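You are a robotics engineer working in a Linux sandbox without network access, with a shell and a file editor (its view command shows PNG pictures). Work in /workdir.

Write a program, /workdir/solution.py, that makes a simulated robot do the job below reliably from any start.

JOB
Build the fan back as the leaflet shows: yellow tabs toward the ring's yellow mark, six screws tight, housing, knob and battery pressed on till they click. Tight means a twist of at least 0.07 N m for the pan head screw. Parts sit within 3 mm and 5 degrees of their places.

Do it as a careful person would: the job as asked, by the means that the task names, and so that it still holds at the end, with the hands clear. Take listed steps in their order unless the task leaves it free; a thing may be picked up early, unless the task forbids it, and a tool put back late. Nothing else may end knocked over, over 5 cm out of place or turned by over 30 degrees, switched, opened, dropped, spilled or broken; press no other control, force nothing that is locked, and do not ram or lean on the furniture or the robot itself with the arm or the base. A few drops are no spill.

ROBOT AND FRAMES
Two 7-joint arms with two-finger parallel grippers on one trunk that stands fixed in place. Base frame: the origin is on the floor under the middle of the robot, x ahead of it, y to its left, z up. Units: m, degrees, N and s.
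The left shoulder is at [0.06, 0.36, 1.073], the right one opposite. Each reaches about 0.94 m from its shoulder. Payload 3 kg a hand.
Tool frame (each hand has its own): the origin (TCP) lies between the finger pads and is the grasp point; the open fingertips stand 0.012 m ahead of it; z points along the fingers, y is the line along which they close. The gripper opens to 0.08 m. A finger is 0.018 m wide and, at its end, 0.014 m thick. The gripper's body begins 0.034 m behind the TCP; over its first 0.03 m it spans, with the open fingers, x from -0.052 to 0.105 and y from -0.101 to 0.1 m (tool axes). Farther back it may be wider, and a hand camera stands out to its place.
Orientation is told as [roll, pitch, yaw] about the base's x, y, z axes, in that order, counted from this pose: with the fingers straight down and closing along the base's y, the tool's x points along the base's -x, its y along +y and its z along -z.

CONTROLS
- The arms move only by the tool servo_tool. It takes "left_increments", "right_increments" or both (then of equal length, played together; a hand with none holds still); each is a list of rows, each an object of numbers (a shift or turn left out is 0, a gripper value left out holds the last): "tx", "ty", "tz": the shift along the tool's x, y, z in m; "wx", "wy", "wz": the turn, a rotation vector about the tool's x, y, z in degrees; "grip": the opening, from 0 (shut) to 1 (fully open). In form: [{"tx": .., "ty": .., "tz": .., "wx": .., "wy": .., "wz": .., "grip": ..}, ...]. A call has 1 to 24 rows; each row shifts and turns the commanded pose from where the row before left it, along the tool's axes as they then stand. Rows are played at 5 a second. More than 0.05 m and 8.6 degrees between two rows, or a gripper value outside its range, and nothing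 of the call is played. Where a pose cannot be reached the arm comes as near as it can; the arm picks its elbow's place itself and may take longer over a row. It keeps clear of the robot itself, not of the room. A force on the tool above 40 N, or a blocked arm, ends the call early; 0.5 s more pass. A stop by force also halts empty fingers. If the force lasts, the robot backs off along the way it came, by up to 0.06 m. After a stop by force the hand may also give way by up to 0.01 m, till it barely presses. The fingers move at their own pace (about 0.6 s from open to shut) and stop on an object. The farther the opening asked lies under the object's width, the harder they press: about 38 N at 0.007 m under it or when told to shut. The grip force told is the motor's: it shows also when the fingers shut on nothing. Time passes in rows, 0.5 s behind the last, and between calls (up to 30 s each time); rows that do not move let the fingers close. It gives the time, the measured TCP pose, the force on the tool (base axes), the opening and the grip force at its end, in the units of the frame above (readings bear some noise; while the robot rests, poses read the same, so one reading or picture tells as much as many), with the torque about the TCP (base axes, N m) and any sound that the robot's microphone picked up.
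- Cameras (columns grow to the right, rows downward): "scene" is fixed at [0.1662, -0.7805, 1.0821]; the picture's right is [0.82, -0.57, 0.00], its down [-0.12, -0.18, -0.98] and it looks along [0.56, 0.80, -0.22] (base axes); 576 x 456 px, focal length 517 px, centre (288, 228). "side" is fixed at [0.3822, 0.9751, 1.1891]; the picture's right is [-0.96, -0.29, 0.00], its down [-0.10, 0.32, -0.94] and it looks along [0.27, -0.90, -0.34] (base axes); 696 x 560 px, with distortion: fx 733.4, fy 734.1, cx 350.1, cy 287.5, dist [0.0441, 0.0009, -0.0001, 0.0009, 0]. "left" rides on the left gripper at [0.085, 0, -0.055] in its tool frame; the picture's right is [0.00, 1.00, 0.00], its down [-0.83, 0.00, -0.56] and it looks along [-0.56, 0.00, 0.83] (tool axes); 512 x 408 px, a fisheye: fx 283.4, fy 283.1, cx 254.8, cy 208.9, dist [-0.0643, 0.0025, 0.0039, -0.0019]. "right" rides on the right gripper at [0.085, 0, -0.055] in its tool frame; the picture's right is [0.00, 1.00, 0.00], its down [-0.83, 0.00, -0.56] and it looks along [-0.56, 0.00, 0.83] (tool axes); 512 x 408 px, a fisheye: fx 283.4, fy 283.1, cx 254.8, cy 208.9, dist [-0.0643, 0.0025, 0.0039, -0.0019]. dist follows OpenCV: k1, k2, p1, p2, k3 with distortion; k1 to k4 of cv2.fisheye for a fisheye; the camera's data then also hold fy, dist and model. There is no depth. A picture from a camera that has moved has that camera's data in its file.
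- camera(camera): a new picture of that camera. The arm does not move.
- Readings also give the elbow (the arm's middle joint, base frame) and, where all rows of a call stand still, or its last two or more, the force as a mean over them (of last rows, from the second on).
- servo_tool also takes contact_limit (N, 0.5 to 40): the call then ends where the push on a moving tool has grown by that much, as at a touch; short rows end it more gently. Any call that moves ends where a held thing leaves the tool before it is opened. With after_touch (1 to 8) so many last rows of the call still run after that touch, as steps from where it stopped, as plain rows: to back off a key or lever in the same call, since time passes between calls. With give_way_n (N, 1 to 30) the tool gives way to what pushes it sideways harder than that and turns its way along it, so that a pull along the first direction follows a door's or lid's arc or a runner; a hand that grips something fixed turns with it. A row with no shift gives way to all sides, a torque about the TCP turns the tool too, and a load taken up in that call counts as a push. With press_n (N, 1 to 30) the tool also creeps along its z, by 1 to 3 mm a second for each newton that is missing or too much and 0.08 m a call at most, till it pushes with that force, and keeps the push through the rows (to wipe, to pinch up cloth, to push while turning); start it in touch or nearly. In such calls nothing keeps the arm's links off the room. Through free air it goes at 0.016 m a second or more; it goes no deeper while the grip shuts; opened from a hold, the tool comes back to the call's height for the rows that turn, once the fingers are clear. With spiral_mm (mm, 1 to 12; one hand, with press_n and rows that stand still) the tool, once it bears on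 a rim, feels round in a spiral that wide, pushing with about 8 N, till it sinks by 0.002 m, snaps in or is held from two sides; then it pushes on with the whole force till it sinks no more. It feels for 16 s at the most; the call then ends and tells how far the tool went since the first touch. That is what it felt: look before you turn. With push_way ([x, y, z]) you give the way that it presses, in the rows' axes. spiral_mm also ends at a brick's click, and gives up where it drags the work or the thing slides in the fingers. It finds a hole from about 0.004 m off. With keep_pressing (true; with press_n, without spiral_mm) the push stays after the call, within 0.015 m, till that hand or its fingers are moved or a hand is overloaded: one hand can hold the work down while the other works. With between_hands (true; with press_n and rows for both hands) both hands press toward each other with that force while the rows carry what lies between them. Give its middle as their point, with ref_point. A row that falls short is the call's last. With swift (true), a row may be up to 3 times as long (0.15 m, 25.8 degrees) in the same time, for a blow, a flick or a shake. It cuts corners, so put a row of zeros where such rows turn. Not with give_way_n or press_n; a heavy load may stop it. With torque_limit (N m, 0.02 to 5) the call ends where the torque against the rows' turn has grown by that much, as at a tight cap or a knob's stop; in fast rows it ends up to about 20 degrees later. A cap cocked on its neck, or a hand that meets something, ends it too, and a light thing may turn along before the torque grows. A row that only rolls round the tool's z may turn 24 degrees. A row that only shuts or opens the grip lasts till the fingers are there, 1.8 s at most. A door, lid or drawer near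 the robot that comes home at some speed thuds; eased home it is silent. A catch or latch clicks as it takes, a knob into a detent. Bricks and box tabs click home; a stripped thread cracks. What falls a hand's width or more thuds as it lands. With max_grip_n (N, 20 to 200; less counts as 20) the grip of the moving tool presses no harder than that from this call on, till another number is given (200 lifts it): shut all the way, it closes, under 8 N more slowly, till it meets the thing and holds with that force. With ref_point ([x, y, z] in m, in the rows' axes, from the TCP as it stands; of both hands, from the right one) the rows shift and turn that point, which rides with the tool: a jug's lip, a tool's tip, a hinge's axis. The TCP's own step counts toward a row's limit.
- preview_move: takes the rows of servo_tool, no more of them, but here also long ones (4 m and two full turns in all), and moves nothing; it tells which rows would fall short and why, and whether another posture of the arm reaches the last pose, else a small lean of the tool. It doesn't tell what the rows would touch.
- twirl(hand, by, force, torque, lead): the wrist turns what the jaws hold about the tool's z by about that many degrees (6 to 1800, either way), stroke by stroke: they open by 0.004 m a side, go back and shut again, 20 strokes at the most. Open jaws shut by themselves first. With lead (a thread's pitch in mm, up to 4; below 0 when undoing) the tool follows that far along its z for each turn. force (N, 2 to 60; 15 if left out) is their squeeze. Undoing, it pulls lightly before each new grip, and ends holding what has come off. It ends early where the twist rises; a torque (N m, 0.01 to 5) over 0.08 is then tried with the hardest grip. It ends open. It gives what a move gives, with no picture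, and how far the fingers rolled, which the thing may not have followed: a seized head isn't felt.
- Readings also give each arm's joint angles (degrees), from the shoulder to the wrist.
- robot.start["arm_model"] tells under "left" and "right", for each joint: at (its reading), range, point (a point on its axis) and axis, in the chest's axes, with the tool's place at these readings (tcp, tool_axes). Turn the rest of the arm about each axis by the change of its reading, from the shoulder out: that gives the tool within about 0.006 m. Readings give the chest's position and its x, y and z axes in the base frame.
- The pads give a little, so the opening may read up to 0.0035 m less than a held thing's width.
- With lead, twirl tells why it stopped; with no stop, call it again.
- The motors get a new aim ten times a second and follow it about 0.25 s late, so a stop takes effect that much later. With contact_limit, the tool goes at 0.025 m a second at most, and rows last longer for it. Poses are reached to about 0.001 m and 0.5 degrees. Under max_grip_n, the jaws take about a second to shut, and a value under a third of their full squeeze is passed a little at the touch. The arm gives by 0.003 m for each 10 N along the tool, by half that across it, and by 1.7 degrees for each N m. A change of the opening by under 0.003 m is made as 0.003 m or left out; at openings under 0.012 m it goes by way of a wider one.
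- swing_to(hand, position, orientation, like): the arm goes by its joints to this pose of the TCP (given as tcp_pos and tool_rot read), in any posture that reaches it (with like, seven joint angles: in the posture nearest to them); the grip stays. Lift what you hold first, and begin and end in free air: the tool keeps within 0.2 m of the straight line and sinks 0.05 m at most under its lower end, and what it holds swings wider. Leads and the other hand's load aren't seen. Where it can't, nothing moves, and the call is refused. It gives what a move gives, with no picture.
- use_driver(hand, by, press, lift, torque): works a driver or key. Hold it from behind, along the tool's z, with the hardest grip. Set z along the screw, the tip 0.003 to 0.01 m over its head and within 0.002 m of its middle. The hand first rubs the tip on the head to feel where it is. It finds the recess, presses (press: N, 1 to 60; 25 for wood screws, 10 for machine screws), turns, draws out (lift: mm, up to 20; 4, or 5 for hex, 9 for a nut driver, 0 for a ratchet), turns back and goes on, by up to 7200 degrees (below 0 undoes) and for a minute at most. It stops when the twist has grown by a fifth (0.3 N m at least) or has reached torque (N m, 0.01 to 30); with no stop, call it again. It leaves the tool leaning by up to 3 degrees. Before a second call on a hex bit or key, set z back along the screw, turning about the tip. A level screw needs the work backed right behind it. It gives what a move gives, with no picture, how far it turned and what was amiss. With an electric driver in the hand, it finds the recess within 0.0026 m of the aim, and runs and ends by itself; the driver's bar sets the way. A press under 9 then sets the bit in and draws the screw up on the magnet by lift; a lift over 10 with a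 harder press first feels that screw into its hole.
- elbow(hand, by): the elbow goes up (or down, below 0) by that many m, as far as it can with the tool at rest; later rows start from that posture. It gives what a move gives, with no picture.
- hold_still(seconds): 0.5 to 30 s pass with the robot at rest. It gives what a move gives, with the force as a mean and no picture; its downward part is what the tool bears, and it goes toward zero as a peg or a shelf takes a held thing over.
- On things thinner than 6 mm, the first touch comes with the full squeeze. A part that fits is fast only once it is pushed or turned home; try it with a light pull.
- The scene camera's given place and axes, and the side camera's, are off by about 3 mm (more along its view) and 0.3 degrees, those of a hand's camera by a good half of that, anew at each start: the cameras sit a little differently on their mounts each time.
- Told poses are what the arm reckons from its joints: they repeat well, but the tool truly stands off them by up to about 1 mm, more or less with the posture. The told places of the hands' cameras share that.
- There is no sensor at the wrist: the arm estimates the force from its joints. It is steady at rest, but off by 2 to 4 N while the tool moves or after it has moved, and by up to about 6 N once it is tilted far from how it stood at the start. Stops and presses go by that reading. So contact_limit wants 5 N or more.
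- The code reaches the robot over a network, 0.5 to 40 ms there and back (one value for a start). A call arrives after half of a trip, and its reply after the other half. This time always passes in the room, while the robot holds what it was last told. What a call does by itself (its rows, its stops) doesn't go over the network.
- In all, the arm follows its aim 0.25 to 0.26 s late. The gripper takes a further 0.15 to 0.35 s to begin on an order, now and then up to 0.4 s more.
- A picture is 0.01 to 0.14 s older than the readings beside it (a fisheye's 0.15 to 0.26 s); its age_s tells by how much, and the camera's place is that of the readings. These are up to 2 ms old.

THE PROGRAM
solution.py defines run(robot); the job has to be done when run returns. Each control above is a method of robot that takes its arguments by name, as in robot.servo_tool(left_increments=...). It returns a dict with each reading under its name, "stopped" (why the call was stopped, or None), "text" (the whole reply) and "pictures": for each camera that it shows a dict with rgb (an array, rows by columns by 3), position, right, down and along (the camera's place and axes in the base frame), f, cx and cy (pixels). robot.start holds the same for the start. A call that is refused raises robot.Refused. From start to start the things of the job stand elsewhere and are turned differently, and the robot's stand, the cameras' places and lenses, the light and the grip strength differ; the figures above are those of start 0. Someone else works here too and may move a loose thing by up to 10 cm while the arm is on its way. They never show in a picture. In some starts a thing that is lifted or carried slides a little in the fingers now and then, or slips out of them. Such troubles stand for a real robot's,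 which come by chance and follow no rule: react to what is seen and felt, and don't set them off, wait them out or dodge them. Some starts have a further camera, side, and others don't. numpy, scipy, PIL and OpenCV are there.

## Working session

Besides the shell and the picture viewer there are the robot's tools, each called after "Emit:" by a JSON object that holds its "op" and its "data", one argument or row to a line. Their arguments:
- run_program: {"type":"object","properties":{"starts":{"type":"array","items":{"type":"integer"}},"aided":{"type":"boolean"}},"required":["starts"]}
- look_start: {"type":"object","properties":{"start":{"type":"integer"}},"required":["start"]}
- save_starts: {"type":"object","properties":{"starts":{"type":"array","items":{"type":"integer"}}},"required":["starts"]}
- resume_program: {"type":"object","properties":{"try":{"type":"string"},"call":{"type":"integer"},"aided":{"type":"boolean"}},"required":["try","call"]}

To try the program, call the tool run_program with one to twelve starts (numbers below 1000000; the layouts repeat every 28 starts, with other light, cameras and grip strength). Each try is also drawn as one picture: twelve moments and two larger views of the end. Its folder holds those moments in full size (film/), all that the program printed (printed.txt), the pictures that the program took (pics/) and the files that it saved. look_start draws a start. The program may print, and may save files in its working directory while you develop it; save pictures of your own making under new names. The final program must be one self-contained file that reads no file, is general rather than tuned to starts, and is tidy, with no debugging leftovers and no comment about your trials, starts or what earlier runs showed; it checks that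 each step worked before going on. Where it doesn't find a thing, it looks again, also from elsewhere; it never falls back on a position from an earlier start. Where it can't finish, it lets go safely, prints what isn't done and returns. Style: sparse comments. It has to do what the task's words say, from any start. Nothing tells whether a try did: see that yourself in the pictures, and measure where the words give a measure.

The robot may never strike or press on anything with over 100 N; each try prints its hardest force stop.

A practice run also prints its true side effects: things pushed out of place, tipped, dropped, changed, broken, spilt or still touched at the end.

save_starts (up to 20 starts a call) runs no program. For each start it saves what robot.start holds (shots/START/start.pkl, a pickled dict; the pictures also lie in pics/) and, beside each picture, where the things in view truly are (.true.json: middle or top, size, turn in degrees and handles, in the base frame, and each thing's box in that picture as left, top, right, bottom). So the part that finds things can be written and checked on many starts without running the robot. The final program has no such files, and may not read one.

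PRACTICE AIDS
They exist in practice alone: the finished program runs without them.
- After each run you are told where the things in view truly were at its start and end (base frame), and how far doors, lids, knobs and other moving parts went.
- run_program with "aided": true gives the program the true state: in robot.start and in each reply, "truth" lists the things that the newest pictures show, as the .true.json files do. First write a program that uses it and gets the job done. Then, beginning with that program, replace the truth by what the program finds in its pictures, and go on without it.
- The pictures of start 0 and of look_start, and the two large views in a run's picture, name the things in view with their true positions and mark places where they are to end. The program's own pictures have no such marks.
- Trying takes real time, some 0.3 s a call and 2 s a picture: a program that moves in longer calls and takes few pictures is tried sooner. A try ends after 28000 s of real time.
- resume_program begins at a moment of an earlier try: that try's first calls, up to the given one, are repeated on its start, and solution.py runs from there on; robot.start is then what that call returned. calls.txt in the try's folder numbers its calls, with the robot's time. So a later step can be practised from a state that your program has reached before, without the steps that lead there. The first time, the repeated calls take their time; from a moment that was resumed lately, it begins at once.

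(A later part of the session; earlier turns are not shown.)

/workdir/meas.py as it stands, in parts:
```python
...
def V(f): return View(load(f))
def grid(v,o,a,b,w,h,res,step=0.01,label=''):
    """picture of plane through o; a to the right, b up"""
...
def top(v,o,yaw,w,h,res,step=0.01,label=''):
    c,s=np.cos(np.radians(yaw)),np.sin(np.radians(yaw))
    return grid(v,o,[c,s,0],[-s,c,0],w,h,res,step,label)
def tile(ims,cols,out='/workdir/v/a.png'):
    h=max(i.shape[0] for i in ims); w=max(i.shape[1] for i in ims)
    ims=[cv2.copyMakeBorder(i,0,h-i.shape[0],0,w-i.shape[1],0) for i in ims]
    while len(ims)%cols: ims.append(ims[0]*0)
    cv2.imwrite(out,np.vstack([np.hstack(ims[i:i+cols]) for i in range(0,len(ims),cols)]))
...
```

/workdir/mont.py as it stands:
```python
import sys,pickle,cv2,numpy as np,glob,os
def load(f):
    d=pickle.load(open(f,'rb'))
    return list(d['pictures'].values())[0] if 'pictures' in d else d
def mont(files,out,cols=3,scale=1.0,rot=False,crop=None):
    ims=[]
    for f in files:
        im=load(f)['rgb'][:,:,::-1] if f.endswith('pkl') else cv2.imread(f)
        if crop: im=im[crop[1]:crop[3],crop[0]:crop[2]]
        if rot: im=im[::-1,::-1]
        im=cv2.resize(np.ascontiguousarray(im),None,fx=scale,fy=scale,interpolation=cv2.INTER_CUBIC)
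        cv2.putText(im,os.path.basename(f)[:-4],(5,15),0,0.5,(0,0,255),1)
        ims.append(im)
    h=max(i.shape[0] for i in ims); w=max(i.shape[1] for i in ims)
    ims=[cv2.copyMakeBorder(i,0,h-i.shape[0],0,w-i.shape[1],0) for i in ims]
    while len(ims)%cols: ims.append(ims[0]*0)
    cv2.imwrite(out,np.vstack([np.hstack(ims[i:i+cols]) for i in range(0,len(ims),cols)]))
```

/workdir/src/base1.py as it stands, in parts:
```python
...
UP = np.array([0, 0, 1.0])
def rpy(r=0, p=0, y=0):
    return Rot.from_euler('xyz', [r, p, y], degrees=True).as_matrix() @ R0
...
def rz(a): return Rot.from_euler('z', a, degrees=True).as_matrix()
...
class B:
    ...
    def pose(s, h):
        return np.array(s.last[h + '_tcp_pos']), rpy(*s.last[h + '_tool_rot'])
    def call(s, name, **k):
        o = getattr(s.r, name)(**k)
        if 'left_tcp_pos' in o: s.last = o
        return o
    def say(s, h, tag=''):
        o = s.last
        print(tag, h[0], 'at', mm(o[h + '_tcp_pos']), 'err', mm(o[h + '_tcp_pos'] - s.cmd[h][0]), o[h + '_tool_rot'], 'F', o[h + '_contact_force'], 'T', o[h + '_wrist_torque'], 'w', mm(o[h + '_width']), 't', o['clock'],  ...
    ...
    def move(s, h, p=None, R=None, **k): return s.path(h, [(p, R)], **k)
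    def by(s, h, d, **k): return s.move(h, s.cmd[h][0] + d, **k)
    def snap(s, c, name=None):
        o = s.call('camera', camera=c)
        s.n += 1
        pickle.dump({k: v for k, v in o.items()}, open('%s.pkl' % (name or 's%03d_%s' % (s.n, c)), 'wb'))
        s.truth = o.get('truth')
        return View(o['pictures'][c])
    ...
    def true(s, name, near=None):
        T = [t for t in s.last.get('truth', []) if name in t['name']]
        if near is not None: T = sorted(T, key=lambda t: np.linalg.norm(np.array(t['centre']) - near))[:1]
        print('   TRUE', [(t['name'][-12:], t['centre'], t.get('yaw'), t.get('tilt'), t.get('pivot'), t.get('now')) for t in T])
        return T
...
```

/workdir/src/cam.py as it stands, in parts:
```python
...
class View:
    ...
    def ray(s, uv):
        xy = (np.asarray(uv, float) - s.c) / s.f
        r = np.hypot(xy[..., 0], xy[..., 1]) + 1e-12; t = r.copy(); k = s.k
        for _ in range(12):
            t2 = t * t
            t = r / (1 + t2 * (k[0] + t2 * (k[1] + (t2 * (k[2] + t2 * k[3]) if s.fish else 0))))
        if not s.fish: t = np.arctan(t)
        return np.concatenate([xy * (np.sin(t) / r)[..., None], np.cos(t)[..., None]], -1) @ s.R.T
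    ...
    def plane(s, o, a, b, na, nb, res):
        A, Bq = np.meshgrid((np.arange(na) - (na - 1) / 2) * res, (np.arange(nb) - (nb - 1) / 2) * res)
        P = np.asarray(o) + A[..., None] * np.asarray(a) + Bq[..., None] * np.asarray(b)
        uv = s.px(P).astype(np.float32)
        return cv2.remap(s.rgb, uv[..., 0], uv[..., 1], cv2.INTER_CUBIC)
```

Emit:
{"op": "resume_program", "data": {
  "try": "010_start17",
  "call": 101,
  "aided": true
}}

```text
start 17: the program ran to its end; ended at 317 s after 99 calls; force stops 1, the hardest at 40 N; side effects: none; picture: runs/012_start17/film.png
truly, at the start (base frame, m): domed wire guard middle [0.524, 0.42, 0.787], turned 9.0 degrees; short carry handle middle [0.63, -0.156, 0.773], turned -131.0 degrees; pan head screw middle [0.601, -0.239, 0.754], turned 30.0 degrees; pan head screw middle [0.488, -0.253, 0.754], turned -35.0 degrees; pan head screw middle [0.461, -0.345, 0.754], turned -91.0 degrees; pan head screw middle [0.74, -0.038, 0.753], turned 5.0 degrees; pan head screw middle [0.728, -0.139, 0.754], turned -19.0 degrees; pan head screw middle [0.398, -0.286, 0.753], turned -108.0 degrees; control housing middle [0.566, -0.35, 0.766], turned -106.0 degrees; ribbed speed knob middle [0.373, -0.328, 0.758], turned 162.0 degrees; small battery middle [0.439, -0.162, 0.772], turned 81.0 degrees; electric cross screwdriver middle [0.679, -0.283, 0.909], turned -90.0 degrees; cross screwdriver middle [0.68, -0.366, 0.851], turned -90.0 degrees; way bar (green end pushed in: it drives in; red: o middle [0.674, -0.283, 0.858], slid to 0.005 (shut -0.005, open 0.005); rim ring middle [0.555, 0.05, 0.778], turned -90.0 degrees; electric cross screwdriver shaft middle [0.68, -0.283,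 0.805], turned to -0.0 degrees (shut 0.0, open 360.0)
truly, at the end (base frame, m): domed wire guard middle [0.556, 0.049, 0.822], turned -90.0 degrees; short carry handle middle [0.63, -0.156, 0.773], turned -131.0 degrees; pan head screw middle [0.601, -0.239, 0.754], turned 30.0 degrees; pan head screw middle [0.488, -0.253, 0.754], turned -35.0 degrees; pan head screw middle [0.461, -0.345, 0.754], turned -91.0 degrees; pan head screw middle [0.74, -0.038, 0.753], turned 5.0 degrees; pan head screw middle [0.728, -0.139, 0.754], turned -19.0 degrees; pan head screw middle [0.464, -0.042, 0.792], turned -160.0 degrees; control housing middle [0.53, -0.255, 0.781], turned -125.0 degrees; ribbed speed knob middle [0.373, -0.327, 0.758], turned 142.0 degrees; small battery middle [0.439, -0.162, 0.772], turned 81.0 degrees; way bar (green end pushed in: it drives in; red: o middle [0.674, -0.283, 0.858], slid to 0.005 (shut -0.005, open 0.005); electric cross screwdriver middle [0.679, -0.283, 0.909], turned -90.0 degrees; electric cross screwdriver shaft middle [0.68, -0.283, 0.805], turned to -0.0 degrees (shut 0.0, open 360.0); rim ring middle [0.556, 0.05, 0.778], turned -90.0 degrees; cross screwdriver middle [0.68, -0.366, 0.851], turned -90.0 degrees
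truly, parts that move: way bar (green end pushed in: it drives in; red: o slides from -5 (shut) to 5 (open) mm: 5 at the start, 5 to 5 on the way, 5 at the end; electric cross screwdriver shaft turns from 0 (shut) to 360 (open) degrees: -0 at the start, -0 to -0 on the way, -0 at the end
50.0, -90.3] F [1.3, -1.8, 0.5] T [0.14, 0.39, -0.09] w 55.8 t 148.9 
 l at [500.1, 51.1, 983.5] err [0.1, 1.1, -1.5] [-0.6, -75.0, -89.2] F [2.7, -1.9, 0.4] T [0.22, 0.18, -0.36] w 55.8 t 152.7 
 r at [555.8, -383.9, 782.6] err [-0.6, -0.3, 10.6] [-0.6, -20.3, 74.1] F [0.6, 2.4, 0.8] T [-0.11, -0.08, -0.01] w 80.0 t 168.5 stops so far: 1, the hardest at 40 N / stopped in row 7 (right hand): the force on the tool passed its limit at 40 N (the readings are from after the stop); the commanded pose is now the measured one
 r at [555.7, -384.1, 782.6] err [-0.1, -0.2, 0.0] [-0.6, -20.3, 74.1] F [1.2, 2.4, 0.9] T [-0.17, -0.04, -0.01] w 55.0 t 170.2 stops so far: 1, the hardest at 40 N
 r at [500.5, -221.7, 879.9] err [0.5, -1.7, -0.1] [-0.1, -20.2, 73.8] F [0.3, 0.8, 0.3] T [0.02, -0.07, -0.01] w 0.0 t 173.1 stops so far: 1, the hardest at 40 N / stopped in row 4 (right hand): the held thing left the tool; the commanded pose is now the measured one
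   TRUE [('trol housing', [0.53, -0.255, 0.781], -125.0, 14, None, None)]
   TRUE [('trol housing', [0.53, -0.255, 0.781], -125.0, 14, None, None)]
   TRUE [('trol housing', [0.53, -0.255, 0.781], -125.0, 14, None, None)]
 r at [439.2, -162.4, 783.9] err [0.2, -0.4, -1.1] [0.0, -0.1, 80.9] F [-0.8, 0.9, 4.1] T [-0.3, -0.01, -0.05] w 51.0 t 208.6 stops so far: 1, the hardest at 40 N
   TRUE [('mall battery', [0.5, -0.1, 0.922], 1.0, 0, None, None)]
   TRUE [('mall battery', [0.5, -0.1, 0.922], 90.0, 0, None, None)]
   TRUE [('mall battery', [0.5, -0.091, 0.991], 91.0, 45, None, None)]
 r at [373.3, -327.9, 768.2] err [0.3, 0.1, -0.8] [0.0, 0.0, 72.2] F [1.1, 0.9, 0.3] T [-0.08, -0.13, 0.03] w 22.9 t 245.8 stops so far: 1, the hardest at 40 N
   TRUE [('d speed knob', [0.5, -0.1, 0.924], 90.0, 0, None, None)]
   TRUE [('d speed knob', [0.501, -0.1, 0.924], 180.0, 0, None, None)]
   TRUE [('d speed knob', [0.501, -0.093, 0.992], 180.0, 45, None, None)]
 r at [372.9, -327.5, 768.1] err [-0.1, 0.5, -0.9] [0.0, -0.2, 72.0] F [0.5, 1.7, 0.9] T [-0.09, -0.03, 0.05] w 22.2 t 267.3 stops so far: 1, the hardest at 40 N / stopped in row 6 (right hand): TOUCH
 r at [637.2, -147.9, 795.0] err [-0.0, -0.2, -1.0] [-0.1, 0.0, -41.0] F [-0.3, 1.6, 1.0] T [0.0, -0.22, -0.01] w 11.7 t 291.1 stops so far: 1, the hardest at 40 N
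   TRUE [('carry handle', [0.5, -0.111, 0.912], -90.0, 0, None, None)]
   TRUE [('carry handle', [0.511, -0.1, 0.912], 0.0, 0, None, None)]
   TRUE [('carry handle', [0.511, -0.084, 0.984], 0.0, 45, None, None)]
```

```bash
cd /workdir && python3 -c "
from meas import *
r='runs/012_start17/'
mont([r+x+'.pkl' for x in 'housing_pre housing_held battery_held battery2 knob_held knob2 handle_held handle2'.split()],'v/b.png',4,1,True)
a=grid(V(r+'gside.pkl'),[.556,.05,.785+.04],[-1,0,0],[0,0,1],.3,.16,.0004,.01,'z0=40')
c=[grid(V(r+n+'.pkl'),[.5,y,z],[-1,0,0],[0,0,1],w,.08,.0002,.01,n) for n,y,z,w in [('battery0',-.1+.025,.922,.08),('battery1',-.1+.032,.922,.06),('handle1',-.1+.045,.912,.08),('knob0',-.1,.924,.04)]]
b=cv2.imread('v/b.png'); c=np.hstack([x[:399] for x in [a]+c]); w=min(c.shape[1],b.shape[1]); cv2.imwrite('v/a.png',np.vstack([b[:,:w],c[:,:w]]))
"
```

```text
(no output)
```

View /workdir/v/a.png

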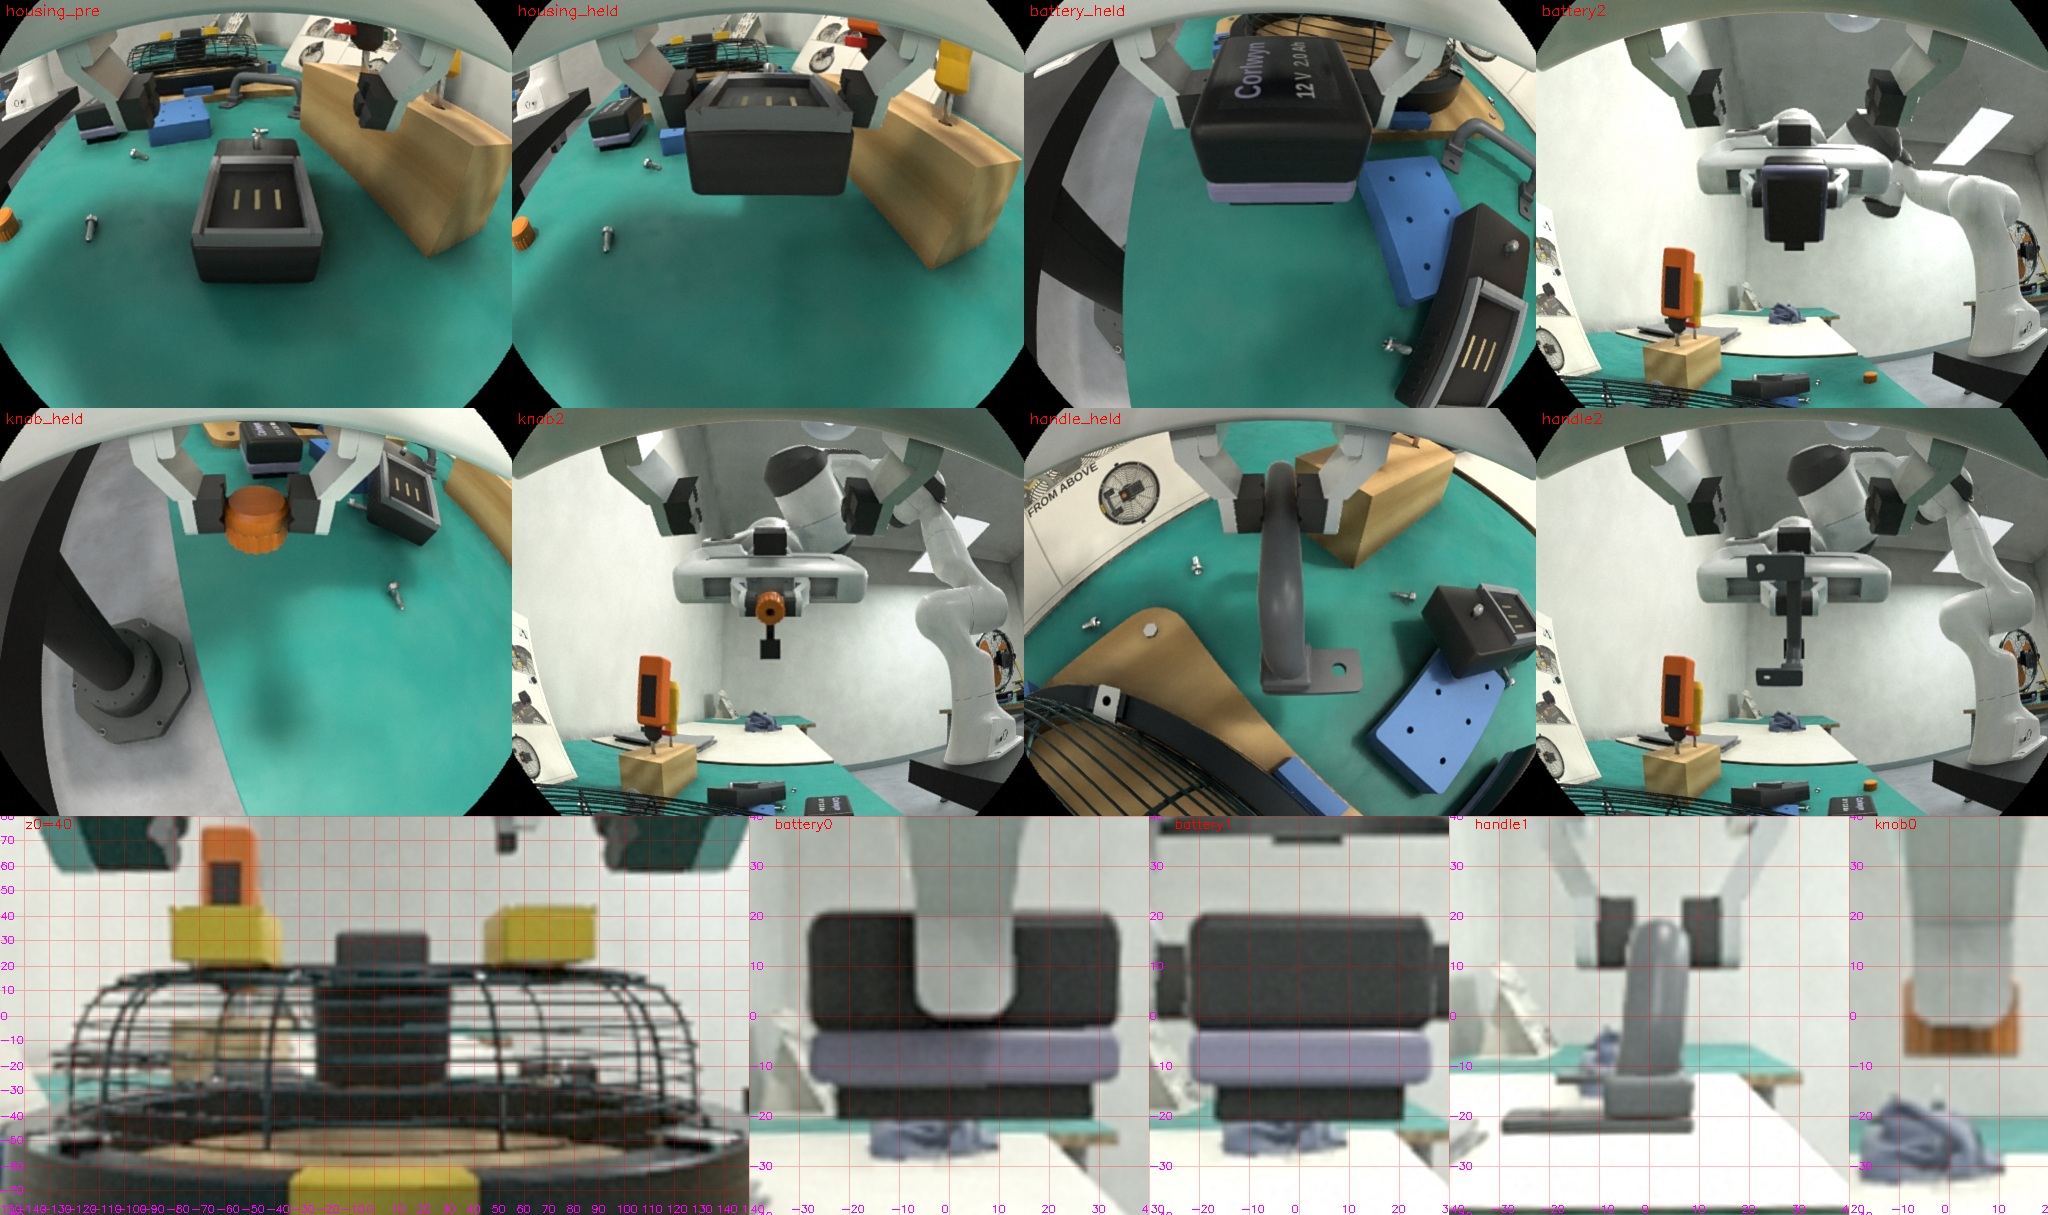

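```bash
cd /workdir
python3 -c "
from meas import *
r='runs/003_start2/'
a=top(V(r+'hous0.pkl'),[.593,-.279,.783],-171,.13,.08,.0002,.005,'783')
b=top(V(r+'hous0.pkl'),[.593,-.279,.776],-171,.13,.08,.0002,.005,'776')
c=top(V(r+'handle0.pkl'),[.706,-.098,.753],-94+90,.13,.08,.0002,.005,'753 right=+y up=-x')
d=top(V(r+'guard0.pkl'),[.604,.462,.824]+Rot.from_euler('z',-51,degrees=True).apply([-.045,.025,0]),-51,.13,.08,.0002,.005,'824 o=(-45,25)')
e=top(V('runs/004_start17/drv_own.pkl'),[.68,-.325,.816],-90,.26,.16,.0004,.01,'stand 816')
f=grid(V('runs/012_start17/housing_pre.pkl'),[.566,-.35,.77]+Rot.from_euler('z',-106,degrees=True).apply([.055,0,0]),Rot.from_euler('z',-106,degrees=True).apply([0,1,0]),[0,0,1],.13,.08,.0002,.005,'end z0=20')
tile([a,b,c,d,e,f],3)
"
cat src/cam.py src/base1.py > solution.py; cat >> solution.py <<'E'
def run(robot):
    b = B(robot); h = 'right'; l = 'left'
    C = np.array([.556, .05, .785])
    b.by(h, UP * .15, show=False)
    b.move(l, [.45, .4, 1.0], rpy(0, -50, -70), show=False)
    def job(name, P, R, w, Q, R2, press):
        b.move(h, [.48, -.22, .95], R, grip=w, show=False)
        b.move(h, P + UP * .06, R, show=False)
        b.move(h, P, R, step=.005, contact_limit=6)
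        b.by(h, UP * .0007, show=False)
        b.move(h, grip=0)
        b.by(h, UP * .06, step=.02, show=False)
        b.move(h, [.48, -.22, .95], R, show=False)
        b.move(h, [.48, -.22, .99], R2, show=False)
        b.move(h, [*Q[:2], .99], show=False)
        b.move(h, Q + UP * .04, still=2, show=False); b.snap(h, name + '_over'); b.true(name)
        b.move(h, Q - UP * .02, step=.003, contact_limit=6, show='touch'); b.true(name)
        if press:
            o = b.call('servo_tool', right_increments=[{'tz': 0.}] * 5, press_n=press, spiral_mm=4, push_way=list(R2.T @ -UP)); b.say(h, 'spiral'); b.cmd[h] = b.pose(h); b.true(name)
        b.move(h, grip=w, show=False)
        b.by(h, UP * .05, still=2, show=False); b.snap(h, name + '_on'); b.true(name)
        b.move(h, [.48, -.22, .99], show=False)
    job('handle', np.array([.63, -.156, .793]) + rz(-131)[:, 0] * -.011, rpy(0, 0, -41), .4, C + [0, .091, .113], rpy(0, 0, 0), 0)
    job('housing', np.array([.566, -.35, .783]) + rz(-106)[:, 0] * .021, rpy(0, -15, -16), 1, C + [0, -.021 - .01, .10], rpy(0, -15, 0), 28)
E
```

```text
(no output)
```

View /workdir/v/a.png

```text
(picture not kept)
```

```bash
cd /workdir && python3 -c "
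from meas import *
r='runs/003_start2/'
v=V(r+'leaf_23.pkl')
ims=[]
for (u,w,vv,s) in [(511-(1960-1536),407-(1128-816),v,.5),(511-280,407-(1092-816),V(r+'leaf_20.pkl'),.6)]:
    d=vv.ray(np.array([u,w],float)); n=np.array([-.8,0,.6]) if s==.5 else -d
    a=np.cross([0,0,1.],n); a/=np.linalg.norm(a); b=np.cross(n,a)
    ims.append(np.ascontiguousarray(vv.plane(vv.p+d,a,-b,600,600,s/600)[:,:,::-1]))
tile(ims,2,'v/b.png')
"
```

```text
(no output)
```

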